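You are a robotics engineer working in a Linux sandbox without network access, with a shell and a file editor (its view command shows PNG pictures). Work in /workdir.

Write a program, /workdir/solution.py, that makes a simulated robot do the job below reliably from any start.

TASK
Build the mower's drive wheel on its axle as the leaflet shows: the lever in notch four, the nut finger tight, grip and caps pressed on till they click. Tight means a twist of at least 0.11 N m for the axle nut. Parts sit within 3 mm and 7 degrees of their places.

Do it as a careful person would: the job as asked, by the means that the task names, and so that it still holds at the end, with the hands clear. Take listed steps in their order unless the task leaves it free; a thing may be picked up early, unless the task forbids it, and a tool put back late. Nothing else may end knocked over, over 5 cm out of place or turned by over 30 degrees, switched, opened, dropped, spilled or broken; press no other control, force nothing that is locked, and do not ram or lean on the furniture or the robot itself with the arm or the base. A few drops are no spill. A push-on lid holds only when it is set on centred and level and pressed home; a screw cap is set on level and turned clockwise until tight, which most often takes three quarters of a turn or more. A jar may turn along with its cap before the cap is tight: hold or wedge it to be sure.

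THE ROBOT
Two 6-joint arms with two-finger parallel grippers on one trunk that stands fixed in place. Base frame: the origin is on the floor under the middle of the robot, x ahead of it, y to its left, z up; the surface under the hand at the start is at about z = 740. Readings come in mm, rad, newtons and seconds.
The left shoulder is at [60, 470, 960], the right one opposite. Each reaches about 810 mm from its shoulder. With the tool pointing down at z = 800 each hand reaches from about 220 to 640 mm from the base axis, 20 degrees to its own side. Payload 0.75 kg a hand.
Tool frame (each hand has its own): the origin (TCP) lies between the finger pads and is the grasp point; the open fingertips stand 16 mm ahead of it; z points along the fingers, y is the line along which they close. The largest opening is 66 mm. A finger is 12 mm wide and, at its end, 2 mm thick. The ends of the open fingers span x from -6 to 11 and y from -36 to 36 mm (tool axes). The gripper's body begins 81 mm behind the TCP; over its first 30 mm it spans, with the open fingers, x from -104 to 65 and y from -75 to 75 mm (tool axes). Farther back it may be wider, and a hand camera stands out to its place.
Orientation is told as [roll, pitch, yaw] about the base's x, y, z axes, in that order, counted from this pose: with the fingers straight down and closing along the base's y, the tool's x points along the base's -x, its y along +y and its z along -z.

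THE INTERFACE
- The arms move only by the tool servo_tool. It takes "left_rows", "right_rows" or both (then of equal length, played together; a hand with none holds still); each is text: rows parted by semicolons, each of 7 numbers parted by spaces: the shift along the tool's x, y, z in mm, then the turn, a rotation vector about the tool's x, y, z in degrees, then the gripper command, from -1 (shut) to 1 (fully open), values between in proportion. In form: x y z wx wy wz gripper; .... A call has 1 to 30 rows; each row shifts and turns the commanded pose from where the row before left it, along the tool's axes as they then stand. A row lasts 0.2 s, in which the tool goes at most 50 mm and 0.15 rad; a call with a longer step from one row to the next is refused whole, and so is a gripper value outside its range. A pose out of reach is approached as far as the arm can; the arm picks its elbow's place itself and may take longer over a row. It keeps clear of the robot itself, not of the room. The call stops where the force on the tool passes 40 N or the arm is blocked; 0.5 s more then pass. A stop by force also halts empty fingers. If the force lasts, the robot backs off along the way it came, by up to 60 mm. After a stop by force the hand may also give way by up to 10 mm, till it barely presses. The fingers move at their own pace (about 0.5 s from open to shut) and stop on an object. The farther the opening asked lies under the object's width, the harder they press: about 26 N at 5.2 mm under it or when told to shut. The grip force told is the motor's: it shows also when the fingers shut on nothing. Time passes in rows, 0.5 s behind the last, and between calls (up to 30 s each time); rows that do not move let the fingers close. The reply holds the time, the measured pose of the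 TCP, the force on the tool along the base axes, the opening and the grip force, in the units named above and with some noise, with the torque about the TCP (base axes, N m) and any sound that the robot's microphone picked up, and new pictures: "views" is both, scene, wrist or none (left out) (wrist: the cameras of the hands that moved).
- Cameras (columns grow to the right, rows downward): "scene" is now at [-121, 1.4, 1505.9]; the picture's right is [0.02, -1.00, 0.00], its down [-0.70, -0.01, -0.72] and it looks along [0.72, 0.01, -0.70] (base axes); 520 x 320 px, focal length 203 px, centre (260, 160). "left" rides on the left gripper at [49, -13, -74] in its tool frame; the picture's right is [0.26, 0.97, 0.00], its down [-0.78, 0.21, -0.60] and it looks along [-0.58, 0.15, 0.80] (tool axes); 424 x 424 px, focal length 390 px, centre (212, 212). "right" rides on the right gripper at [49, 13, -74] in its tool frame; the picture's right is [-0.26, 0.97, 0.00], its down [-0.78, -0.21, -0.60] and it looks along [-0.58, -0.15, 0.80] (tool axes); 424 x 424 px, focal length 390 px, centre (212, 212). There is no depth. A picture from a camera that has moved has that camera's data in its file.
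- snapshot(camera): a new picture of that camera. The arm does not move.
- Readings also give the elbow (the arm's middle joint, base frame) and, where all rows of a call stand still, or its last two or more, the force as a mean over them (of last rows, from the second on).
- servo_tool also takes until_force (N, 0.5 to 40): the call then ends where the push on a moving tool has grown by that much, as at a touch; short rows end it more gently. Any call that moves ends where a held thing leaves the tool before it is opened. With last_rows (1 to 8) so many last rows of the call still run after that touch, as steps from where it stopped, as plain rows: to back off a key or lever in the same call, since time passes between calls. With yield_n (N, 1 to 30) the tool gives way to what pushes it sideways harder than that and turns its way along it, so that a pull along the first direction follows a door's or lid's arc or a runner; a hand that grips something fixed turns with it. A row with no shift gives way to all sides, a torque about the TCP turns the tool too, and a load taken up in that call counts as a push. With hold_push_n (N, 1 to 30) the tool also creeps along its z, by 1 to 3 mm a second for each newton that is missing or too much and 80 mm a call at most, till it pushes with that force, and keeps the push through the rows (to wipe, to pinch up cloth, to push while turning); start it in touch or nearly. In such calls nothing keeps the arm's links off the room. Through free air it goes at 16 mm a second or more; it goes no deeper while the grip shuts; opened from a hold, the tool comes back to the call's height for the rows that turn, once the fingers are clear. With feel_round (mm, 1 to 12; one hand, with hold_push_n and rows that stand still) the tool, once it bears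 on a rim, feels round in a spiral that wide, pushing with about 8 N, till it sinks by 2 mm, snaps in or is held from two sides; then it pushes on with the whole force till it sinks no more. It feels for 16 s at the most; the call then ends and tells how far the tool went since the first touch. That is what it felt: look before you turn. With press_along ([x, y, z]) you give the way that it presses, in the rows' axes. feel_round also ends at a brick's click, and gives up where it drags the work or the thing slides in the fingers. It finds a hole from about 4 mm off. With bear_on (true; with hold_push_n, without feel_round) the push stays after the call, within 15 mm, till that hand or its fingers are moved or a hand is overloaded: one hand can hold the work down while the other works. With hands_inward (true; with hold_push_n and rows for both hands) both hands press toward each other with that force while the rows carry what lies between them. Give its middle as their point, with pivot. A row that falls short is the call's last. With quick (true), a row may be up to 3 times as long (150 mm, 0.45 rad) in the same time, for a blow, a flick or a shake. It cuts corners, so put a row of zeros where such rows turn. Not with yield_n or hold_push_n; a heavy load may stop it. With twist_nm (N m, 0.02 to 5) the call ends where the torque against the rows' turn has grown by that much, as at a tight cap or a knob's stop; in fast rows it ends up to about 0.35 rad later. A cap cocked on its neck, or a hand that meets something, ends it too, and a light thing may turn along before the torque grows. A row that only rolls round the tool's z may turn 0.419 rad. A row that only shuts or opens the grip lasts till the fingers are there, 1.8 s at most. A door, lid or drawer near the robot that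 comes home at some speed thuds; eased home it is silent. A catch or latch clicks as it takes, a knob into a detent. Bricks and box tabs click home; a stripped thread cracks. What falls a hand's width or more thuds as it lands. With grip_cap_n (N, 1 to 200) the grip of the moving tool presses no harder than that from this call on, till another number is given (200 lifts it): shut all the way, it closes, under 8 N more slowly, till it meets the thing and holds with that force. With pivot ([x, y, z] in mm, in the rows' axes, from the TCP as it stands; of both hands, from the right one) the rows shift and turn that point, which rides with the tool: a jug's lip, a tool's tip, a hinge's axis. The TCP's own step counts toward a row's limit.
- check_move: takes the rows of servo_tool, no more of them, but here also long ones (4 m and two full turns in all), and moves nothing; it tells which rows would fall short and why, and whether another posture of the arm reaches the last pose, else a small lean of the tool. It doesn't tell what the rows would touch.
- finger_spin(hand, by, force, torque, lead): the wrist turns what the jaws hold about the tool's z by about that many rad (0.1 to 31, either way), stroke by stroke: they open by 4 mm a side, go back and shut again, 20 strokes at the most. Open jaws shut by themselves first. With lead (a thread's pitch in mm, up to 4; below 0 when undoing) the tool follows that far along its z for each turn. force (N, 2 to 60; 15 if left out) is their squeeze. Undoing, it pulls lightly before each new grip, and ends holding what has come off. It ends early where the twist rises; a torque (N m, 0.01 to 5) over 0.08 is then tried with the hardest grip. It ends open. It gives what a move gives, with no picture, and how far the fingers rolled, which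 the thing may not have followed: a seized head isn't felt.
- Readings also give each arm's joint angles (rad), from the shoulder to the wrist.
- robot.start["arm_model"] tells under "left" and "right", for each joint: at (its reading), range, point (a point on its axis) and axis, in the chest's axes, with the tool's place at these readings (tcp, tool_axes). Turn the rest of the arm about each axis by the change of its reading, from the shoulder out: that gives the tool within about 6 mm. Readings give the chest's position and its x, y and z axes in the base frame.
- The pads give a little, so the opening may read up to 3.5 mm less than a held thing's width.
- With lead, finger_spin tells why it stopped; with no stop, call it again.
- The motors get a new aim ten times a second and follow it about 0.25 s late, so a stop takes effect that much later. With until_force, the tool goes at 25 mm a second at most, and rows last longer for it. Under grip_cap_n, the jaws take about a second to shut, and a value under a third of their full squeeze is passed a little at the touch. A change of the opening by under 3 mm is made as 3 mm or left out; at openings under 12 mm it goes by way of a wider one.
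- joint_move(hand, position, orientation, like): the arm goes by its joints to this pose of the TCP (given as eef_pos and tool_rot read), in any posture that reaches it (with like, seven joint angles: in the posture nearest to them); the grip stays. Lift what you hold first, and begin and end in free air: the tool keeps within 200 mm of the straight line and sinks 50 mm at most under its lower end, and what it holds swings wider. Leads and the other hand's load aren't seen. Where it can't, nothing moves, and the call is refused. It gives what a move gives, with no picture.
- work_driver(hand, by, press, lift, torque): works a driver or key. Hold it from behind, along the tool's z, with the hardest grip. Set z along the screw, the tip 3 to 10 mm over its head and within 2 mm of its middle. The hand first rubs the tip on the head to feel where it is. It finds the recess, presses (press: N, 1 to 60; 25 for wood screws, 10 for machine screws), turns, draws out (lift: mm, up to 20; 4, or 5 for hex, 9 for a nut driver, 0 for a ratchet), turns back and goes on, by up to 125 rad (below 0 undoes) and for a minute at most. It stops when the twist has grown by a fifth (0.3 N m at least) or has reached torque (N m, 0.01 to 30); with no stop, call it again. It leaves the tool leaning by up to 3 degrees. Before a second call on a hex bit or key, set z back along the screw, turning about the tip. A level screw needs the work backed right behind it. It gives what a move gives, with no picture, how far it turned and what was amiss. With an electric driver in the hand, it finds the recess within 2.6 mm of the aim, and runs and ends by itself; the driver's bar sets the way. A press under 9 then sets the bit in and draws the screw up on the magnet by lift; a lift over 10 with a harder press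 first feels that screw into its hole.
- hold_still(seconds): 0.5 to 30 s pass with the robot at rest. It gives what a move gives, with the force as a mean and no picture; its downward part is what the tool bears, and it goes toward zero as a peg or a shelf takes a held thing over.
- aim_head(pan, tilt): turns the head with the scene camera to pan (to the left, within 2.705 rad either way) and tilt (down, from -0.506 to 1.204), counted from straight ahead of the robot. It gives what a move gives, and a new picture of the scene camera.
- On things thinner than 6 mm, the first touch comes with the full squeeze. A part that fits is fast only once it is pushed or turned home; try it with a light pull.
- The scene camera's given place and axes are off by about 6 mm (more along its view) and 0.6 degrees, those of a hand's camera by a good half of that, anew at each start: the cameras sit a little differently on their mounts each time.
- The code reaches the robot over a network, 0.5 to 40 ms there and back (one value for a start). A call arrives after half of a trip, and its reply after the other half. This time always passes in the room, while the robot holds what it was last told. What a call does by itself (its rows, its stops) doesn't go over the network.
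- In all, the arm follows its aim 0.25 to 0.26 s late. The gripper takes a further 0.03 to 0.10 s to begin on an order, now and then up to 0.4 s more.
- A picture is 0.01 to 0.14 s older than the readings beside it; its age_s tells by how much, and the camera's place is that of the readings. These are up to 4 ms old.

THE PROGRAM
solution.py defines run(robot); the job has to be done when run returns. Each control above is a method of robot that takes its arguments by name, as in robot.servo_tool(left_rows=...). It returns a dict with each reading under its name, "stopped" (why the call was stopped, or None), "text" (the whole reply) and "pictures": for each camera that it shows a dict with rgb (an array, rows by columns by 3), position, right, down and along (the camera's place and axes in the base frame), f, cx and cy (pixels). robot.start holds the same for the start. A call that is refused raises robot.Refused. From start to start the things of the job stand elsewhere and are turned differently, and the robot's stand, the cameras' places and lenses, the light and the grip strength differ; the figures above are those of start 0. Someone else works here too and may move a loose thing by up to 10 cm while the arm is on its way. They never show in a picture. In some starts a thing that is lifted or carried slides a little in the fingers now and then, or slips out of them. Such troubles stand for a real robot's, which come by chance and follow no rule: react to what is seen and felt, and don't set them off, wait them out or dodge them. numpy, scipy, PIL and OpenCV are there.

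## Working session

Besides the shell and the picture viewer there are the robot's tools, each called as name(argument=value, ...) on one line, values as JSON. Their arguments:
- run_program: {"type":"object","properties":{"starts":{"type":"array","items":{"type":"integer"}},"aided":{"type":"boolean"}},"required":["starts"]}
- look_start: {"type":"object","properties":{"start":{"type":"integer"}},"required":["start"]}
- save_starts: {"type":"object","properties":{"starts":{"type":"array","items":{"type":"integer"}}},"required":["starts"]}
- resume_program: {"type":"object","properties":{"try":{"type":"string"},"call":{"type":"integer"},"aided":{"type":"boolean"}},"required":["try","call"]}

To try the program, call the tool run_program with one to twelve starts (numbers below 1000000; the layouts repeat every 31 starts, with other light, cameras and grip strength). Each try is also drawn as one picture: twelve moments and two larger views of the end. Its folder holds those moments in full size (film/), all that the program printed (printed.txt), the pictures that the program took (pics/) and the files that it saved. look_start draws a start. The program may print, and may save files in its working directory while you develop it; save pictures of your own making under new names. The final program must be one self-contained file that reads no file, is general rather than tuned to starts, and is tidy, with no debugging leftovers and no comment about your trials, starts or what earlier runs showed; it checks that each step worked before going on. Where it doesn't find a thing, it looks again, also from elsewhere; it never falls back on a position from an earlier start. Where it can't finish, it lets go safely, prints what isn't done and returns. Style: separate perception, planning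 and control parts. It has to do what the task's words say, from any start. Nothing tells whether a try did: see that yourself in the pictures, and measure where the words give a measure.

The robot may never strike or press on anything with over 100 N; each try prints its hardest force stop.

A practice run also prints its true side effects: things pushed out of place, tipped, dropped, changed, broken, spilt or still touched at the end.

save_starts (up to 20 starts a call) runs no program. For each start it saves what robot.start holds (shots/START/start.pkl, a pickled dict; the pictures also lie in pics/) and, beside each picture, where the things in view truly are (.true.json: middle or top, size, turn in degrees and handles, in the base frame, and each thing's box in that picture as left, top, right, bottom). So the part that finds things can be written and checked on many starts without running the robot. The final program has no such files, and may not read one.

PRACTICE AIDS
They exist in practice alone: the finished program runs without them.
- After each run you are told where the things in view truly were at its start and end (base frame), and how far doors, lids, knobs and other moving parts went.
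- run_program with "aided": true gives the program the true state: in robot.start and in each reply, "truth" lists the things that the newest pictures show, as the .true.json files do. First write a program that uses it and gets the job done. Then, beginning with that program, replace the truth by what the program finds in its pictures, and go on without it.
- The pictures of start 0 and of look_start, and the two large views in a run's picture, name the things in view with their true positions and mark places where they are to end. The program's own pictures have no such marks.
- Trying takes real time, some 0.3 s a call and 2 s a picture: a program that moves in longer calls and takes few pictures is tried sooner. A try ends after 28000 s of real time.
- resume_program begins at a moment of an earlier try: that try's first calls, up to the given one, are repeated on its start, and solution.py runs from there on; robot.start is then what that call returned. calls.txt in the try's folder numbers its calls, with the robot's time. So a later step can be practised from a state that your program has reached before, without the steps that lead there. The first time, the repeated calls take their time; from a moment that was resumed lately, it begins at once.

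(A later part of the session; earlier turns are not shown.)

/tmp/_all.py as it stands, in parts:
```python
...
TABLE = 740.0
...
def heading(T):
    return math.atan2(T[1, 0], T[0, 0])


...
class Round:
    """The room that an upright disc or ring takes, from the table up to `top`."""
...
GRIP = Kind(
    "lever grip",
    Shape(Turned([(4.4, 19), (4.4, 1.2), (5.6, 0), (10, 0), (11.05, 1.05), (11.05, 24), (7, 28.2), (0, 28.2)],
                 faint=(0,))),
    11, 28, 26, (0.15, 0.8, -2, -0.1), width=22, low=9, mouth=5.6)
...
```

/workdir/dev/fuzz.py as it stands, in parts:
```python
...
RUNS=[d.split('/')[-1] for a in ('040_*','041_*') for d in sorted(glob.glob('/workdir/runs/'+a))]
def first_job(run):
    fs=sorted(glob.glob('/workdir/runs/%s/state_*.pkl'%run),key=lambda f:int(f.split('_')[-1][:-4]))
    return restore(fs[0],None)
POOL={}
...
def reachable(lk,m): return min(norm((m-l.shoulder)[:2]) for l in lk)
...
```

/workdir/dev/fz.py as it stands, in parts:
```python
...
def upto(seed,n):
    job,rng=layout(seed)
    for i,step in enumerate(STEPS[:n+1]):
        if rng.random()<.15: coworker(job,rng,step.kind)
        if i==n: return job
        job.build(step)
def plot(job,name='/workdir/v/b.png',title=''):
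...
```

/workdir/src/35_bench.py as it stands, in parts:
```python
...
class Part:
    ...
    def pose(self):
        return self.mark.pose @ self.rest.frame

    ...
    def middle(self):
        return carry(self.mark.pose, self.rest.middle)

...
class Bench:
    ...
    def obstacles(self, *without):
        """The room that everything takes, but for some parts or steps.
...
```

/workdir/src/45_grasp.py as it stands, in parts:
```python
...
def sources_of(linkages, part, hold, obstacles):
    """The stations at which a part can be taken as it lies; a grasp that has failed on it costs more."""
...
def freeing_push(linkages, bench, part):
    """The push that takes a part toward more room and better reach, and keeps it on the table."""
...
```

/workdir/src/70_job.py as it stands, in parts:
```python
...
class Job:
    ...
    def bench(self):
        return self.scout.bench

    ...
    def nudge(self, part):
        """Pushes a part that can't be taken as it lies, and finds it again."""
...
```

```bash
cd /workdir; cat src/35_bench.py; cat dev/fuzz.py; cat dev/fz.py
```

```text
# ====================================================================== perception: what is where

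class Part:
    """A loose part."""

    def __init__(self, rest, T):
        self.kind, self.rest = rest.kind, rest
        self.mark = Mark(pose((*T[:2, 3], TABLE), turn_z(heading(T))))
        self.failed_grasps = []

    @property
    def pose(self):
        return self.mark.pose @ self.rest.frame

    @property
    def middle(self):
        return carry(self.mark.pose, self.rest.middle)

    @property
    def bulk(self):
        return [bulk.placed(self.mark.pose) for bulk in self.rest.bulk]


class Bench:
    """The fixture with what is built on it, the loose parts, and the stretch of table known to be there.

    `built` holds, for each step whose part is on its shaft, that part's pose in the fixture's frame.
    `vain_looks` holds the places at which a hand, about to take a part, did not see it, with that hand's side and axes.
    """

    CELL = 20.0

    def __init__(self, gauges, fixture, board):
        self.survey = Survey(gauges)
        self.fixture = Mark(fixture, weights(15, 15, 0.1, 0.0005, 0.0005, 0.1))
        self.board = board
        self.parts, self.stands, self.built, self.vain_looks = [], [], {}, []
        x, y = grid(np.arange(-210, 351, self.CELL), np.arange(-520, 521, self.CELL))
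        cells = fixture[:3, 3] + np.c_[x, y, 0 * x]
        self.cells = cells[(np.min([bulk.gaps(cells) for bulk in self.obstacles()], axis=0) > 0) & (cells[:, 0] < 780)]
        self.is_table = np.zeros(len(self.cells), bool)

    def obstacles(self, *without):
        """The room that everything takes, but for some parts or steps.

        The board was seen by the scene camera alone, and is as far off as the fixture was in that picture.
        """
        frame = self.fixture.pose
        board = shifted(self.board, (frame - self.fixture.expected)[:3, 3])
        bulks = OWN_STAND + [BOARD_BULK.placed(board)] + [bulk.placed(frame) for bulk in FIXTURE_BULK + OFF_LIMITS]
        bulks += [bulk.placed(frame @ T) for step, T in self.built.items() if step not in without
                  for bulk in step.kind.bulk]
        return bulks + [bulk for part in self.parts + self.stands if part not in without for bulk in part.bulk]

    def assembly(self, *without):
        """The built parts as bodies that may hide something."""
        return [(step.kind.shape, self.fixture.pose @ T) for step, T in self.built.items() if step not in without]

    def bodies(self, without=None):
        return [(FIXTURE, self.fixture.pose), *self.assembly(without),
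                *((part.rest.shape, part.mark.pose) for part in self.parts if part is not without
                  and part.kind.height > 30)]

    def missing(self):
        kinds = [step.kind for step in STEPS if step not in self.built]
        for part in self.parts:
            if part.kind in kinds:
                kinds.remove(part.kind)
        return kinds

    def step_for(self, kind):
        return next(step for step in STEPS if step.kind is kind and step not in self.built)

    def seat(self, step):
        """A step's seat in the fixture's frame; the grip goes where the lever has truly come to lie."""
        if step.kind is GRIP and STEPS[0] in self.built:
            return pose((*carry(self.built[STEPS[0]], (LEVER_POST, 0, 0))[:2], step.seat[2, 3]))
        return step.seat

    def sight_fixture(self, view, at_work, in_hand=()):
        """The fixture's pose as this picture has it; once the wheel is home and hides it, the wheel tells."""
        wheel = [step for step in self.built if step.kind is WHEEL and step is not at_work]
        shape = Shape(*FIXTURE.solids, *(Placed(WHEEL.shape, self.built[step]) for step in wheel))
        fit = fit_edges(view, shape, self.fixture.pose, weights(0.5, 0.5, 0.3, 0.002, 0.002, 0.003),
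                        bodies=[*self.assembly(*wheel), *in_hand])
        note("  fixture", round(fit.support, 2), fit.count, offset(fit.pose, self.fixture.pose) * (1, 1, 1, 57, 57, 57))  #D
        return fit.pose if fit.support > 0.5 and fit.count > 60 else self.fixture.pose

    def note_table(self, view):
        self.is_table |= shows_table(view, self.cells)[0] & in_good_sight(view.camera, view, self.cells)

    def note(self, part, find):
        self.survey.add(find.view, part.mark, find.fit, min(80, 2 * part.kind.radius))

    def admit(self, find, others=()):
        part = Part(find.rest, find.fit.pose)
        part.failed_grasps = [(side, axes) for place, side, axes in self.vain_looks if norm(place - part.middle) < 8]
        self.parts.append(part)
        for other in {find, *others}:
            gap = offset(other.fit.pose, find.fit.pose)
            if other.rest is find.rest and norm(gap[:3]) < 5 and (abs(gap[5]) < 0.1 or not find.rest.period):
                self.note(part, other)
        self.is_table |= np.min([bulk.gaps(self.cells) for bulk in part.bulk], axis=0) < self.CELL
        return part

    def remove(self, part, taken=False):
        self.parts.remove(part)
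        if part.rest.stays and taken:
            self.stands.append(part)

    def confirm(self, part, view, reach=8):
        """Whether the picture shows the part where it was; if so, the picture refines its place."""
        find = examine(view, part.rest, part.mark.pose, reach, self.bodies(part), least_share=0.2)
        note('  confirm', round(find.fit.support, 2), round(find.score, 2), offset(find.fit.pose, part.mark.pose)[:3])  #D
        show(view, [(part.rest.shape, find.fit.pose)])  #D
        moved = offset(find.fit.pose, part.mark.pose)
        if find.score < np.interp(norm(moved[:3]), (2, 4), (FAINT, DOUBTFUL + 0.05)):
            return False
        if part.kind.keyed and abs(moved[5]) > 0.2:
            return False
        self.note(part, find)
        self.survey.solve()
        return True


def in_good_sight(camera, view, cells):
    """Which cells of the table a camera at this pose shows well, if its fingers stand as in `view`."""
    local = carry(inverse(camera), cells)
    depth, away = np.maximum(local[:, 2], 1), np.linalg.norm(local, axis=1)
    open_by = sample(view.openness, local[:, :2] / depth[:, None] * view.focal + view.centre)
    return (open_by > 18 * view.focal / depth) & (away < 430) & (camera[2, 3] - TABLE > 0.64 * away)


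def fit_held(view, kind, expected, bodies=()):
    """The pose of a part in the fingers; it may have slid, or tipped about the line on which they close."""
    frame = block_diag(*[view.tool[:3, :3]] * 2)
    prior = frame @ weights(1.2, 0.6, 1.2, 0.015, 0.03, 0.015) @ frame.T
    pivot = view.tool @ pose((3, 0, 14))
    own_turn = np.r_[0, 0, 0, expected[:3, 2]]
    if kind.period and kind is not NUT:
        prior -= 0.98 * np.outer(prior @ own_turn, prior @ own_turn) / (own_turn @ prior @ own_turn)
    best = fit_edges(view, kind.shape, expected, prior, bodies=bodies, reaches=(8, 5, 3, 2, 1.5))
    for enough, tips in ((SURE, [0, -8, 8, -18, 18, -30, 30]), (DOUBTFUL, [-42, 42, -54, 54, -66, 66, -80, 80])):
        for tip in np.radians(tips if best.support < enough else []):
            start = seek(view, kind.shape, pivot @ pose(R=turn_y(tip)) @ inverse(pivot) @ expected, 30, bodies)
            fit = fit_edges(view, kind.shape, start, prior / 9, bodies=bodies)
            if fit.support > best.support + 0.04:
                best = fit
    return best


def fit_built(view, kind, seat, highest, bodies):
    """The pose of a part that is on its shaft, anywhere from its seat up to `highest` above it, level or cocked."""
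    turns = np.arange(4) * kind.period / 4 if kind.period and not kind.keyed else [0.0]
    rises, best = np.arange(0, highest + 1, 2.0), Fit(seat)
    level = [[shifted(seat, rise * UP) @ pose(R=turn_z(turn)) for turn in turns] for rise in rises]
    middle = pose(kind.height * UP * (0.9 if kind is WHEEL else 0.5))
    angles = [0.11] if kind.wide else [0.25] + [0.8] * kind.flat
    tilts = [middle @ pose(R=rotation((*axis, 0))) @ inverse(middle)
             for angle in angles for axis in arc(angle, 0, 315, 8)]
    cocked = [[shifted(seat, rise * UP) @ tilt for tilt in tilts] for rise in rises[1::2]]
    for groups, spread, handicap in ((level, 0.4, 0), (cocked, 1.2, 0.07)):
        prior = weights(spread, spread, 3, 0.06, 0.06, 0.1)
        for starts in groups:
            if best.support > SURE + 0.08 - handicap:
                break
            for start in starts:
                fit = fit_edges(view, kind.shape, start, prior, bodies=bodies,
                                reaches=(9, 6, 3, 1.5) if kind.wide and handicap else (4, 2.5, 1.5))
                support = min(fit.support, fit.weakest + 0.25) - handicap if handicap else fit.support
                if support > best.support + 0.02:
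                    best = replace(fit, support=support)
    return best


def fit_nut(view, T, bodies):
    """The pose of the nut, level on its thread at about T and turned any way."""
    fits = [fit_edges(view, NUT.shape, T @ pose(R=turn_z(turn)), weights(0.5, 0.5, 0.8, 0.003, 0.003, 0.2),
                      bodies=bodies) for turn in (0, FLAT / 3, -FLAT / 3)]
    return max(fits, key=lambda fit: fit.support)
exec(open('/workdir/dev/chk.py').read())
import traceback,copy
from multiprocessing import Pool
RUNS=[d.split('/')[-1] for a in ('040_*','041_*') for d in sorted(glob.glob('/workdir/runs/'+a))]
def first_job(run):
    fs=sorted(glob.glob('/workdir/runs/%s/state_*.pkl'%run),key=lambda f:int(f.split('_')[-1][:-4]))
    return restore(fs[0],None)
POOL={}
for run in RUNS:
    b=first_job(run).bench
    for p in b.parts: POOL.setdefault(p.kind.name,[]).append((p.middle-b.fixture.pose[:3,3])[:2])
TXT=[]
def reachable(lk,m): return min(norm((m-l.shoulder)[:2]) for l in lk)
def fits(b,p,gap,lk):
    out=carry(p.mark.pose,footprint(p.rest.bulk,0,8.0));rel=out-b.fixture.pose[:3,3]
    return gap_to(p,b.obstacles(p))>gap and rel[:,0].min()>-222 and rel[:,0].max()<315 and abs(rel[:,1]).max()<540 and out[:,0].min()>195 and reachable(lk,p.middle)<(630 if p.kind is WHEEL else 735)
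def place(rest,middle,turn): return Part(rest,pose((*middle,TABLE),turn_z(turn))@pose((*-rest.middle[:2],0)))
def scatter(job,rng):
    b=job.bench;old=b.parts;b.parts=[p for p in old if p.rest.stays];o=b.fixture.pose[:2,3]
    for p in sorted([p for p in old if not p.rest.stays],key=lambda p:-p.kind.radius):
        for k in range(400):
            pool=POOL[p.kind.name];q=place(p.rest,o+pool[rng.integers(len(pool))]+rng.normal(0,35,2),rng.uniform(0,TURN))
            if fits(b,q,GAP,job.linkages): break
        else: return False
        b.parts.append(q)
    return True
def coworker(job,rng,kind):
    b=job.bench;ps=[p for p in b.parts if p.kind is kind and not p.rest.stays]
    if not ps: return
    p=ps[0];b.remove(p)
    for k in range(50):
        a=rng.uniform(0,TURN);q=place(p.rest,p.middle[:2]+rng.uniform(30,100)*np.array([math.cos(a),math.sin(a)]),heading(p.mark.pose)+rng.normal(0,.3))
        if fits(b,q,6,job.linkages): p=q;TXT.append('~');break
    b.parts.append(p)
def f_pick(s,part,move):
    s.held=inverse(move.grasp);s.q=s.arm.linkage.joints(part.pose@move.frame@move.grasp);s.bench.remove(part,True)
    TXT.append('%s%d'%(move.side[0],abs(np.degrees(math.asin(move.grasp[2,0]))))+('(%.0f)'%move.cost if move.cost>8 else ''))
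def f_turn(s,target,lift):
    t=best_turn(s.arm.linkage,s.q,s.kind,target,s.held,s.bench.obstacles(),lift)
    if t is None: TXT.append('!ASKEW')
def f_set_down(s,target,rest):
    f_turn(s,target,25);s.bench.parts.append(Part(rest,target@inverse(rest.frame)));TXT.append('>'+rest.kind.name.split()[-1]+' ');s.held=None
def f_approach(s): f_turn(s,s.bench.fixture.pose@s.bench.seat(s.step),s.step.depth+18)
def f_fit_on(s): s.bench.built[s.step]=s.bench.seat(s.step);s.held=None;s.rig.clicks+=s.step.clicks and not s.step.tight
def f_press(s,axes,tip): s.rig.clicks+=1
def f_inspect(s,step,least):
    spot=(95,0,LEVER_THICKNESS) if step.kind is LEVER else (0,0,step.kind.height)
    if not any(len(viewpoints(a.gauge,carry(s.bench.fixture.pose@s.bench.seat(step),spot),(150,185,220),s.obstacles())[0]) for a in s.rig.arms.values()): TXT.append('!NOVIEW')
    return []
def f_push(s,start,end): s.scout.pushed=(end-start)[:3,3];TXT.append('PUSH')
def f_remove(s,part,taken=False):
    s.parts.remove(part);s.last=part
    if part.rest.stays and taken: s.stands.append(part)
def f_hunt(s,views=(),near=None):
    p=s.bench.last;d=getattr(s,'pushed',np.zeros(3));s.pushed=np.zeros(3)
    s.bench.parts.append(Part(p.rest,shifted(p.mark.pose,unit(d)*25)))
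Hand.pick=f_pick;Hand.set_down=f_set_down;Fitter.approach=f_approach;Fitter.fit_on=f_fit_on;Tamper.press_home=f_press;Screwer.tighten=lambda s:True
Scout.inspect=f_inspect;Scout.park=lambda s,a:None;Hand.push_along=f_push;Scout.hunt=f_hunt;Hand.back_off=lambda s:None;Bench.remove=f_remove
def print(*a,**k):
    if 'file' not in k: TXT.append('{%s}'%a[0])
GAP=float(os.environ.get('GAP',14))
def layout(seed):
    rng=np.random.default_rng(seed)
    while True:
        job=first_job(RUNS[seed%len(RUNS)])
        if scatter(job,rng): return job,rng
def one(seed):
    job,rng=layout(seed);TXT.clear();t0=time.time();res='ok'
    try:
        for i,step in enumerate(STEPS):
            TXT.append(' %d:'%i)
            if rng.random()<.15: coworker(job,rng,step.kind)
            job.build(step)
    except Trouble as e: res='FAIL '+str(e)
    except Exception: res='CRASH '+traceback.format_exc()[-500:]
    _print(seed,res,job.bench.fixture.pose[:2,3].round(),''.join(TXT)[:900],'%.0fs'%(time.time()-t0),flush=True)
if __name__=='__main__':
    seeds=range(int(sys.argv[2]),int(sys.argv[3])) if sys.argv[1]=='r' else list(map(int,sys.argv[1:]))
    Pool(2).map(one,seeds,1)
__name__='x'
exec(open('/workdir/dev/fuzz.py').read())
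def upto(seed,n):
    job,rng=layout(seed)
    for i,step in enumerate(STEPS[:n+1]):
        if rng.random()<.15: coworker(job,rng,step.kind)
        if i==n: return job
        job.build(step)
def plot(job,name='/workdir/v/b.png',title=''):
    b=job.bench;im=np.full((700,1400,3),255,'u1');P=lambda p:(int(700-p[1]),int(850-p[0]))
    for k in b.obstacles():
        col=(0,0,int(min(255,(k.top-TABLE)*3))) if k.top>TABLE else (0,0,0)
        if isinstance(k,Round): cv2.circle(im,P(k.at),int(k.radius),col,1)
        else: cv2.polylines(im,[np.array([P(c) for c in k.corners])],True,col,1)
    for c,t in zip(b.cells,b.is_table):
        if t: cv2.circle(im,P(c),1,(0,200,0),-1)
    for p in b.parts: cv2.putText(im,p.kind.name,P(p.middle),0,.4,(255,0,0))
    for l in job.linkages: cv2.circle(im,P(l.shoulder),650,(200,200,200),1)
    cv2.putText(im,title,(10,20),0,.6,(0,0,0));return im
```

```bash
cd /workdir; cat dev/chk.py | head -30; export OMP_NUM_THREADS=1 OPENBLAS_NUM_THREADS=1; GAP=7 timeout 560 python3 dev/fuzz.py 114 128 141 142 100 101 2>&1 | cut -c1-900
```

```text
import sys;sys.path.insert(0,'/workdir/dev')
from lib import *
load();os.chdir('/tmp');exec(open('/workdir/dev/devtail.py').read())
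def state(run,n=None):
    fs=sorted(glob.glob('/workdir/runs/%s/state_*.pkl'%run),key=lambda f:int(f.split('_')[-1][:-4]))
    s=restore(fs[0] if n is None else '/workdir/runs/%s/state_%d.pkl'%(run,n),None)
    return getattr(s,'scout',s)
def views(run,s,a,b):
    L=pickle.load(open('/workdir/runs/%s/log.pkl'%run,'rb'))
    for f in sorted(glob.glob('/workdir/runs/%s/pics/*.png'%run),key=lambda f:int(os.path.basename(f).split('_')[0])):
        k=int(os.path.basename(f).split('_')[0]);side=f.split('_')[-1][:-4]
        if side=='scene' or k<a-5 or k>b+60: continue
        p=pic(f);arm=s.rig.arms[side]
        c=[(norm(carry(read_pose(L[n][2],side),(49,-13 if side=='left' else 13,-74))-p['position'])+.01*abs(n-k),n) for n in range(max(0,k-70),min(len(L),k+5)) if side+'_eef_pos' in L[n][2]]
        d,n=min(c)
        if d<12 and a<=n<=b: r=L[n][2];yield n,side,HandView(p,arm.gauge,arm.linkage.joints(read_pose(r,side)),r[side+'_gripper_width'])
128 ok [451. -65.]  0:r0 1:r15 2:r7 3:r44 4:l29 5:r7 6:~l29 7:~r7 8:r15 9:~r29>cap r35>bearing l37 10:r7 11:l22 12:~r7 13:r7 44s
114 ok [ 501. -109.]  0:r15>lever r0 1:~r15 2:r50(20)>bearing r7 3:r90>grip r44 4:r7 5:r15 6:r7 7:r15 8:r15 9:~r7>cap r15>bearing l15(11)>wheel r15 10:r7 11:l42 12:r7 13:r7 58s
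141 FAIL the lever grip could not be seated [552.  33.]  0:r0>lever r37 1:r7>bushing l22 2:r37 3:{there is no way to take the lever grip}PUSH{there is no way to take the lever grip}{there is no way to take the lever grip}PUSH{there is no way to take the lever grip}{there is no way to take the lever grip}PUSH{there is no way to take the lever grip}{there is no way to take the lever grip}PUSH{there is no way to take the lever grip}{there is no way to take the lever grip}PUSH{there is no way to take the lever grip}{there is no way to take the lever grip}PUSH{there is no way to take the lever grip} 75s
142 FAIL the lever grip could not be seated [504. -16.]  0:r29 1:r37 2:r22 3:{there is no way to take the lever grip}PUSH{there is no way to take the lever grip}{there is no way to take the lever grip}PUSH{there is no way to take the lever grip}{there is no way to take the lever grip}PUSH{there is no way to take the lever grip}{there is no way to take the lever grip}PUSH{there is no way to take the lever grip}{there is no way to take the lever grip}PUSH{there is no way to take the lever grip}{there is no way to take the lever grip}PUSH{there is no way to take the lever grip} 78s
100 ok [ 399. -117.]  0:r7 1:r15 2:~r7 3:r52 4:~r7 5:r7 6:r22 7:r7 8:r7 9:l37 10:r7 11:l29 12:l29 13:r7 32s
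101 ok [ 404. -115.]  0:r7 1:r7 2:r15 3:r50 4:r7 5:r7 6:r7 7:r7 8:r7 9:l37 10:r7 11:l29 12:l29 13:r7 47s
```

```bash
cd /workdir; export OMP_NUM_THREADS=1 OPENBLAS_NUM_THREADS=1 GAP=7; cat > /tmp/t1.py <<'E'
exec(open('/workdir/dev/fz.py').read())
ims=[]
for seed in (141,142):
    job=upto(seed,3)
    g=[p for p in job.bench.parts if p.kind is GRIP][0]
    _print(seed,g.middle,np.degrees(heading(g.mark.pose)),g.rest.lying,g.pose[:3,2])
    src=sources_of(job.linkages,g,GRIP,job.bench.obstacles())
    _print([s.taking.min() for s in src])
    src=sources_of(job.linkages,g,GRIP,[Round(1,TABLE,np.array([0,0.]))])
    _print([s.taking.min() for s in src])
    im=plot(job,title=str(seed))
    c=g.middle;P=lambda p:(int(700-p[1]),int(850-p[0]))
    cv2.arrowedLine(im,P(c),P(c+40*g.pose[:3,2]),(0,0,255),2)
    ims.append(im)
    pickle.dump(job,open('/tmp/job%d.pkl'%seed,'wb')) if 0 else None
cv2.imwrite('/workdir/v/b.png',np.vstack(ims))
E
timeout 500 python3 /tmp/t1.py 2>&1 | tail -20
```

```text
141 [ 717.5 -405.5  753. ] -111.3164611443532 True [-0.4 -0.9  0. ]
[np.float64(inf)]
[np.float64(inf)]
142 [ 743.2 -309.8  753. ] -48.99955944571177 True [ 0.7 -0.8  0. ]
[np.float64(inf)]
[np.float64(inf)]
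```

```bash
cd /workdir; export OMP_NUM_THREADS=1 OPENBLAS_NUM_THREADS=1 GAP=7; cat > /tmp/t1.py <<'E'
exec(open('/workdir/dev/fz.py').read())
_print(np.round(POOL[GRIP.name]).tolist())
for run in RUNS:
    job=first_job(run);g=[p for p in job.bench.parts if p.kind is GRIP][0]
    _print(run,g.middle.round(),g.rest.lying,round(reachable(job.linkages,g.middle)))
for seed in (141,142):
    job=upto(seed,3)
    for k in range(4):
        g=[p for p in job.bench.parts if p.kind is GRIP][0]
        ch=freeing_push(job.linkages,job.bench,g)
        _print(seed,g.middle,ch and (ch[0],(ch[2]-ch[1])[:3,3]))
        job.nudge(g)
E
timeout 500 python3 /tmp/t1.py 2>&1 | tail -40
```

```text
[[39.0, -206.0], [-96.0, -438.0], [-58.0, -507.0], [195.0, -175.0], [49.0, -357.0], [120.0, -222.0], [29.0, -203.0], [59.0, -343.0], [-191.0, -196.0], [-118.0, -222.0], [-4.0, -374.0], [-132.0, -402.0], [-137.0, -102.0], [-114.0, -485.0], [10.0, -281.0], [43.0, -171.0], [92.0, -215.0], [-59.0, -506.0], [231.0, -341.0], [179.0, -430.0], [-119.0, -222.0], [-164.0, -146.0], [-91.0, -303.0], [-133.0, -402.0]]
040_start124 [ 437. -217.  753.] True 454
040_start129 [ 352. -501.  753.] True 294
040_start131 [ 439. -522.  753.] True 382
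040_start132 [ 640. -238.  753.] True 624
040_start133 [ 448. -473.  753.] True 388
040_start135 [ 523. -337.  753.] True 482
040_start136 [ 429. -215.  753.] True 448
040_start138 [ 508. -412.  753.] True 452
040_start139 [ 260. -261.  753.] True 289
040_start140 [ 334. -287.  753.] True 329
040_start142 [ 442. -487.  753.] True 382
040_start144 [ 373. -564.  753.] True 327
041_start156 [ 265. -114.  753.] True 411
041_start157 [ 343. -546.  753.] True 293
041_start158 [ 466. -445.  753.] True 407
041_start159 [ 492. -291.  753.] True 468
041_start161 [ 489. -329.  753.] True 451
041_start162 [ 438. -522.  753.] True 381
041_start165 [ 732. -450.  753.] True 673
041_start168 [ 579. -544.  753.] True 525
041_start171 [ 334. -288.  753.] True 329
041_start172 [ 387. -113.  753.] True 484
041_start174 [ 413. -319.  753.] True 384
041_start175 [ 373. -565.  753.] True 327
141 [ 717.5 -405.5  753. ] ('right', array([ -9.8, -36.7,   0. ]))
141 [ 711.1 -429.7  753. ] ('right', array([-26.9, -26.9,   0. ]))
141 [ 693.4 -447.4  753. ] ('right', array([ 32.9, -19. ,   0. ]))
141 [ 715.  -459.9  753. ] ('right', array([32.9, 19. ,  0. ]))
142 [ 743.2 -309.8  753. ] ('right', array([  9.8, -36.7,   0. ]))
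142 [ 749.7 -333.9  753. ] ('right', array([  0., -38.,   0.]))
142 [ 749.7 -358.9  753. ] ('right', array([ 0., 38.,  0.]))
142 [ 749.7 -333.9  753. ] ('right', array([  0., -38.,   0.]))
```

View /workdir/v/b.png

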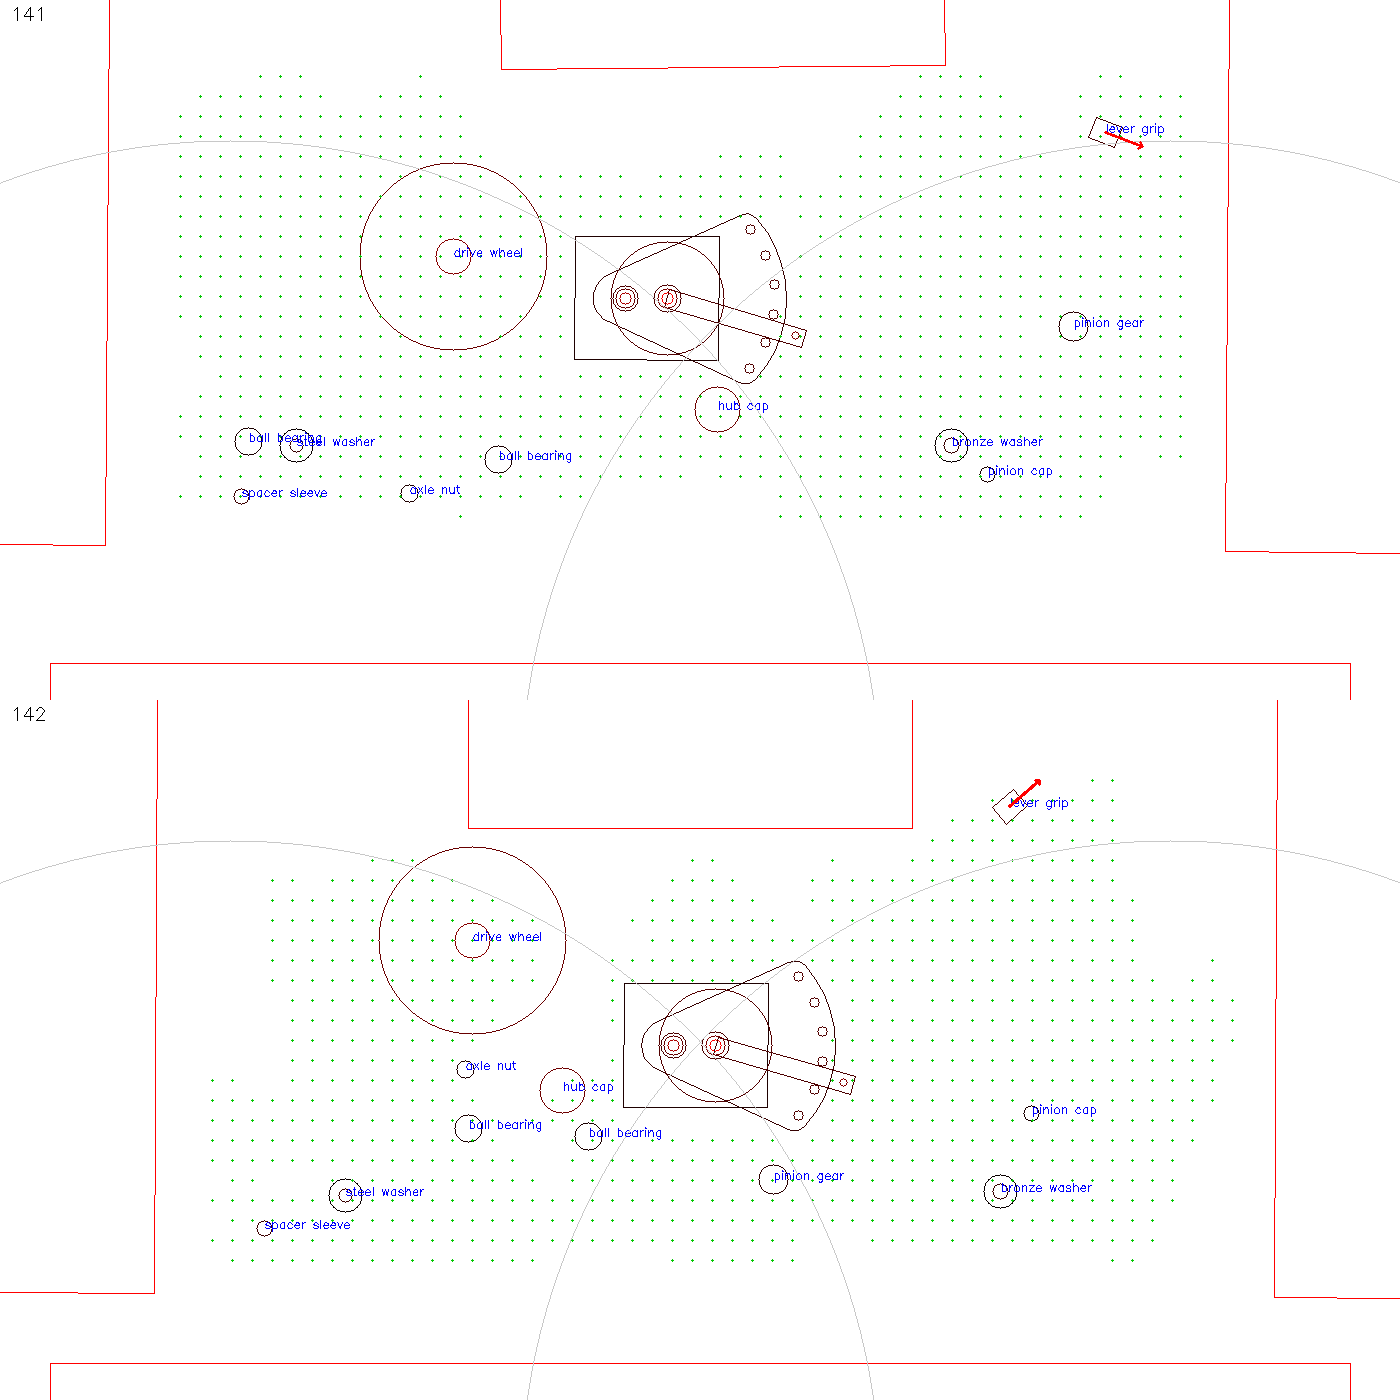

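```bash
cd /workdir; cat src/14_things.py | head -c 16000
```

```text
# ====================================================================== the things of the job

# The fixture's frame: origin on the table under the axle, x toward the middle notch.
PLATE_TOP, PEG_TOP, SHAFT_STEP, SHAFT_TOP, SHOULDER, AXLE_TOP, SHAFT_X = 18.0, 27.1, 51.6, 57.6, 80.0, 95.2, -42.0
PLATE = np.vstack([arc(119.8, -33.7, 33.7, 9), arc(14.0, 42.2, 114.5, 6, (78.4, 71.0)),
                   arc(25.9, 114.5, 245.5, 13, (-48.1, 0)), arc(14.0, -114.5, -42.2, 6, (78.4, -71.0))])
FOOT = oblong(-91.9, 52.2, -61.9, 61.9)
PEGS = arc(107.9, -40, 40, 6)
FIXTURE = Shape(
    Slab(PLATE, 14.5, PLATE_TOP), Slab(FOOT, 0, 5.7, underside=False),
    *(Turned([(4.95, PLATE_TOP), (4.95, 24.7), (3.4, PEG_TOP), (0, PEG_TOP)], peg) for peg in PEGS),
    Turned([(6.2, PLATE_TOP), (6.2, 78.7), (4.9, SHOULDER), (4.9, 93.5), (3.65, AXLE_TOP), (0, AXLE_TOP)]),
    Turned([(5.9, PLATE_TOP), (5.9, 50.2), (4.4, SHAFT_STEP), (4.4, 56.4), (3.5, SHAFT_TOP), (0, SHAFT_TOP)],
           (SHAFT_X, 0), faint=(0,)),
    Turned([(13.7, PLATE_TOP), (13.7, 25.5), (10.5, 25.5), (10.5, PLATE_TOP)], (SHAFT_X, 0), faint=(3,)))
FIXTURE_BULK = [Block(PLATE, PLATE_TOP), Block(FOOT, 10), Round(6.3, AXLE_TOP), Round(6, SHAFT_TOP, (SHAFT_X, 0)),
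                Round(13.8, 25.5, (SHAFT_X, 0)), *(Round(5, PEG_TOP, peg) for peg in PEGS)]
# Far to the sides the table is not searched, so anything may stand there.
OFF_LIMITS = [Block(oblong(560, 1200, -250, 450), 90), Block(oblong(-1200, -560, -250, 450), 90)]
# The leaflet's board leans back from the middle of its lower edge.
BOARD = np.array([(-210, 0, 0), (210, 0, 0), (210, 152, 266), (-210, 152, 266)], float)
BOARD_BULK = Block(oblong(-222, 222, -21, 205), 270, [(0, -0.868, 0.496, -18)])
OWN_STAND = [Block(oblong(-300, 187, -650, 650), 836), Round(65, 1020, (60, 470)), Round(65, 1020, (60, -470))]

OPENING = 66.0
# Cross sections of a finger in the tool's frame: z, the span of x, and the span of y outside the opening.
FINGER = ((16.3, -1.9, 8.2, 0, 1.8), (-40, -21.6, 19.6, 5.2, 25.7), (-50, -25, 23.5, 6, 27), (-62, -25, 23.5, 7, 27))


def finger_shape(opening):
    return Shape(*(Wedge([(x, side * (opening / 2 + y), z) for z, x0, x1, y0, y1 in FINGER
                          for x in (x0, x1) for y in (y0, y1)]) for side in (-1, 1)))


@dataclass(eq=False)
class Kind:
    """A kind of part. Its frame has the origin in the middle of its underside as built in, and z along its bore."""
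    name: str
    shape: Shape
    radius: float
    height: float
    level: float              # the height of the edges that show best from above
    tint: tuple               # least and most red, least and most blue, against the table's colour
    width: float              # across the place where it is held
    low: float                # how far down the fingertips may come
    at: float = 0.0           # where along x it is held
    sides: int = 0            # from how many sides it can be held; 0 for any
    period: float = 0.0       # the least turn about z after which it looks the same; 0 if it is round
    reversible: bool = False
    mouth: float = 0.0        # the radius of the bore's mouth, where that alone tells a cap's ends apart
    bulk: list = None

    def __post_init__(self):
        self.bulk = self.bulk or [Round(self.radius, self.height)]

    @property
    def keyed(self):
        return self.period == TURN

    @property
    def flat(self):
        return self.height < 4

    @property
    def wide(self):
        return self.radius > 50


@dataclass(eq=False)
class Rest:
    """A way for a part to lie on the table: `frame` is its pose above a point of the table."""
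    kind: Kind
    frame: np.ndarray
    shape: Shape
    level: float
    period: float
    bulk: list
    stays: bool = False       # the bulk is a stand's, which stays when the part is taken
    floor: float = 0.0        # the height of what it lies on, if that is the work itself

    @property
    def lying(self):
        return bool(self.frame[2, 2] < 0.5)

    @property
    def middle(self):
        return np.r_[self.bulk[len(self.bulk) // 2].at, self.level]


def ring(radius, bore, height, chamfer=0.0):
    top = [(radius, height), (bore, height)]
    if chamfer:
        top = [(radius, height - chamfer), (radius - chamfer, height),
               (bore + chamfer, height), (bore, height - chamfer)]
    return Shape(Turned([(radius, 0), *top, (bore, 0), (radius, 0)], faint=(len(top) + 2,)))


def teeth(count, flank):
    tooth = np.array([(r, -half) for r, half in flank] + list(flank[::-1]))
    return np.vstack([tooth @ turn_z(TURN * i / count)[:2, :2].T for i in range(count)])


GREY, BRASS = (0.05, 0.45, -0.1, 0.35), (0.2, 0.8, -1.2, -0.2)
LEVER_POST, LEVER_THICKNESS = 133.3, 7.6
LEVER = Kind(
    "height lever",
    Shape(Slab(np.vstack([arc(14.05, 40, 320, 17), arc(9.05, -90, 90, 9, (133.7, 0))]),
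               0, LEVER_THICKNESS, [(0, 0, 6.5)]),
          Turned([(4.4, LEVER_THICKNESS), (4.4, 24.9), (3.6, 25.7), (0, 25.7)], (LEVER_POST, 0))),
    143, 26, 7.6, GREY, width=18.1, low=1.0, at=20, sides=2, period=TURN,
    bulk=[Round(14, 7.6), Block(oblong(0, 143, -9, 9), 7.6), Round(4.5, 26, (LEVER_POST, 0))])
LEVER_BY_POST = replace(LEVER, width=8.8, low=11, at=LEVER_POST, sides=0)
BUSHING = Kind("bronze bushing", ring(9.87, 6.17, 15.9, 0.7), 10, 16, 16, BRASS, width=20, low=8.5, reversible=True)
SHIELD = Kind(
    "dust shield",
    Shape(Slab(arc(57.1, 0, 352.5, 48), 0, 2, [(SHAFT_X, 0, 10.45), (0, 0, 6.55)]),
          Turned([(10.65, 2), (10.65, 14.6), (6.55, 14.6), (6.55, 0)], faint=(3,))),
    57, 15, 2, GREY, width=21.5, low=4.5, period=TURN, bulk=[Round(57, 2), Round(10.8, 15)])
GRIP = Kind(
    "lever grip",
    Shape(Turned([(4.4, 19), (4.4, 1.2), (5.6, 0), (10, 0), (11.05, 1.05), (11.05, 24), (7, 28.2), (0, 28.2)],
                 faint=(0,))),
    11, 28, 26, (0.15, 0.8, -2, -0.1), width=22, low=9, mouth=5.6)
BEARING = Kind(
    "ball bearing",
    Shape(Turned([(13.8, 0), (13.8, 8.5), (11.9, 8.5), (8.85, 8.5), (6.55, 8.5), (6.55, 0), (13.8, 0)], faint=(6,))),
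    14, 8.7, 8.5, (0.35, 0.9, -0.1, 0.3), width=28, low=3.5, reversible=True)
BRONZE_WASHER = Kind("bronze washer", ring(11.85, 6.45, 2.9), 12, 3, 3, BRASS, width=24, low=-3.5, reversible=True)
SLEEVE = Kind("spacer sleeve", ring(8.4, 6.45, 19.7), 8.5, 20, 20, (0, 0.33, -0.1, 0.3),
              width=17, low=9, reversible=True)
GEAR = Kind(
    "pinion gear",
    Shape(Slab(teeth(14, [(11.3, 1.3), (13.85, 1.25), (15.6, 0.45)]), 0, 13.9, [(0, 0, 6.2)],
               ridges=teeth(14, [(15.6, 0.45)])[::2])),
    15.7, 14, 14, GREY, width=31, low=4, period=TURN / 14, reversible=True)
PINION_CAP = Kind(
    "pinion cap", Shape(Turned([(4.5, 6), (4.5, 0), (8.5, 0), (8.5, 7.4), (7.85, 8.5), (0, 8.5)], faint=(0,))),
    8.5, 8.4, 8, (-0.6, 0.2, 0.3, 1.2), width=17, low=1.8, mouth=4.5)
WHEEL = Kind(
    "drive wheel",
    Shape(Turned([(87, 0), (93, 6), (93, 34), (87, 41), (61.5, 41), (58, 41), (58, 33), (18.65, 33), (18.65, 45),
                  (14.1, 45), (14.1, 39), (8.9, 39), (8.9, 0)], faint=(0, 1, 2, 3, 12))),
    94, 46, 41, GREY, width=37.3, low=37, bulk=[Round(94, 42, inner=57), Round(94, 35), Round(18.7, 45.5)])
STEEL_WASHER = Kind("steel washer", ring(10.75, 5.65, 2.25), 11, 2.3, 2, GREY, width=22, low=-4, reversible=True)
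NUT = Kind("axle nut", Shape(Slab(arc(9.6, 0, 300, 6), 0, 9.8, [(0, 0, 5.25)])), 9.8, 10, 10, BRASS,
           width=17, low=1.5, sides=6, period=TURN / 6, reversible=True)
HUB_CAP = Kind(
    "hub cap", Shape(Turned([(19, 30), (19, 0), (22.9, 0), (22.9, 33.6), (19.9, 36.7), (0, 36.7)], faint=(0,))),
    23, 37, 35, (0.7, 3, -0.4, 0.5), width=46, low=23)


def resting(kind, frame, level, period, bulk, floor=0.0):
    return Rest(kind, frame, Shape(*kind.shape.solids, frame=frame), level, period, bulk, floor=floor)


@cache
def upright(kind):
    return resting(kind, np.eye(4), kind.level, kind.period, kind.bulk)


@cache
def upside_down(kind):
    return resting(kind, pose(kind.height * UP, turn_x(math.pi)), kind.height, kind.period, kind.bulk)


@cache
def on_side(kind):
    """A round part on its side; one with teeth or corners stands on two of them."""
    axis = kind.radius * math.cos(kind.period / 2)
    frame = pose((-kind.height / 2, 0, axis), turn_y(math.pi / 2) @ turn_z(kind.period / 2))
    bulk = [Block(oblong(-kind.height / 2, kind.height / 2, -kind.radius, kind.radius), 2 * axis)]
    return resting(kind, frame, axis + 2, TURN, bulk)


@cache
def lever_on_edge(side):
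    frame = pose((0, side * LEVER_THICKNESS / 2, 14), turn_y(0.037) @ turn_x(side * math.pi / 2))
    bulk = [Round(5, 28), Block(oblong(-14, 143, -4, 4), 24), Round(9, 14, (LEVER_POST, -13 * side))]
    return resting(LEVER, frame, 20, TURN, bulk)


def on_stand(kind, neck, peg):
    seat = 14.0
    stand = Turned([(16.9, -seat), (16.9, 3.3 - seat), (neck, 3.3 - seat), (neck, 0), (peg, 0), (peg, 3.7),
                    (peg - 1.05, 5), (0, 5)], faint=(4,))
    frame = pose(seat * UP)
    return Rest(kind, frame, Shape(stand, *kind.shape.solids, frame=frame), seat + kind.height, 0.0,
                [Round(17, 3.5), Round(neck, seat + 5)], stays=True)


LAID_OUT = [upright(kind) for kind in (WHEEL, SHIELD, LEVER, HUB_CAP, BEARING, GEAR, BUSHING, SLEEVE, PINION_CAP, NUT)]
LAID_OUT += [on_side(GRIP), on_stand(BRONZE_WASHER, 8.1, 5.65), on_stand(STEEL_WASHER, 7.45, 4.7)]


@cache
def raised(rest, floor):
    lift = pose(floor * UP)
    return resting(rest.kind, lift @ rest.frame, rest.level + floor, rest.period,
                   [bulk.placed(lift) for bulk in rest.bulk], floor)


def ways_to_lie(kinds):
    """How parts may lie that have been moved or have fallen: on the table, the plate, the shield or the wheel."""
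    kinds = list(dict.fromkeys(kinds))
    small = [kind for kind in kinds if not kind.wide]
    rests = [upright(kind) for kind in kinds] + [on_side(kind) for kind in small]
    rests += [upside_down(kind) for kind in small if not kind.reversible]
    rests += [raised(rest, floor) for rest in rests if not rest.kind.wide for floor in (PLATE_TOP, 28.0, 63.3, 71.3)]
    rests += [lever_on_edge(side) for side in (-1, 1) if LEVER in kinds]
    return rests + [rest for rest in LAID_OUT if rest.stays and rest.kind in kinds]


@dataclass(eq=False)
class Step:
    """One part of the leaflet, with its seat in the fixture's frame."""
    kind: Kind
    seat: np.ndarray
    ledges: tuple             # the heights of its underside at which it meets something unless it is well centred
    key: float = None         # the height at which it meets something unless it is turned right
    tamp: float = None        # the opening with which the fingertips can press it home
    short: float = 0.0        # how far above its seat the fingers let it go
    tight: bool = False       # it goes home only under pressure
    clicks: bool = False

    @property
    def depth(self):
        """How far above its seat the part is clear of its shaft."""
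        return (self.ledges[0] if self.seat[:2, 3].any() else AXLE_TOP) - self.seat[2, 3]


NOTCH_FOUR = turn_z(math.radians(-16))
THREAD_PITCH, FLAT = 1.5, TURN / 6
ON_AXLE, ON_SHAFT = (AXLE_TOP, SHOULDER), (SHAFT_TOP, SHAFT_STEP)
STEPS = [
    Step(LEVER, pose((0, 0, PLATE_TOP), NOTCH_FOUR), ON_AXLE, key=PEG_TOP),
    Step(BUSHING, pose((SHAFT_X, 0, PLATE_TOP)), ON_SHAFT, tamp=14, short=6, tight=True),
    Step(SHIELD, pose((0, 0, 26)), ON_AXLE, key=34),
    Step(GRIP, pose(NOTCH_FOUR @ (LEVER_POST, 0, 26)), (44,), tamp=0, short=1.5, tight=True, clicks=True),
    Step(BEARING, pose((0, 0, 41)), ON_AXLE, tamp=19, short=34, tight=True),
    Step(BRONZE_WASHER, pose((SHAFT_X, 0, 34)), ON_SHAFT, tamp=16, short=1),
    Step(SLEEVE, pose((0, 0, 50)), ON_AXLE, short=1),
    Step(GEAR, pose((SHAFT_X, 0, 37)), ON_SHAFT),
    Step(PINION_CAP, pose((SHAFT_X, 0, SHAFT_STEP)), (SHAFT_TOP,), tamp=0, short=1.5, tight=True, clicks=True),
    Step(WHEEL, pose((0, 0, 30.3)), (AXLE_TOP, 70), key=45),
    Step(BEARING, pose((0, 0, 70)), ON_AXLE, tamp=18, short=5, tight=True),
    Step(STEEL_WASHER, pose((0, 0, 80)), (AXLE_TOP,), tamp=14, short=12.5),
    Step(NUT, pose((0, 0, 82.4)), (AXLE_TOP,), short=10),
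    Step(HUB_CAP, pose((0, 0, 64)), (75,), tamp=0, short=2, tight=True, clicks=True),
]
```

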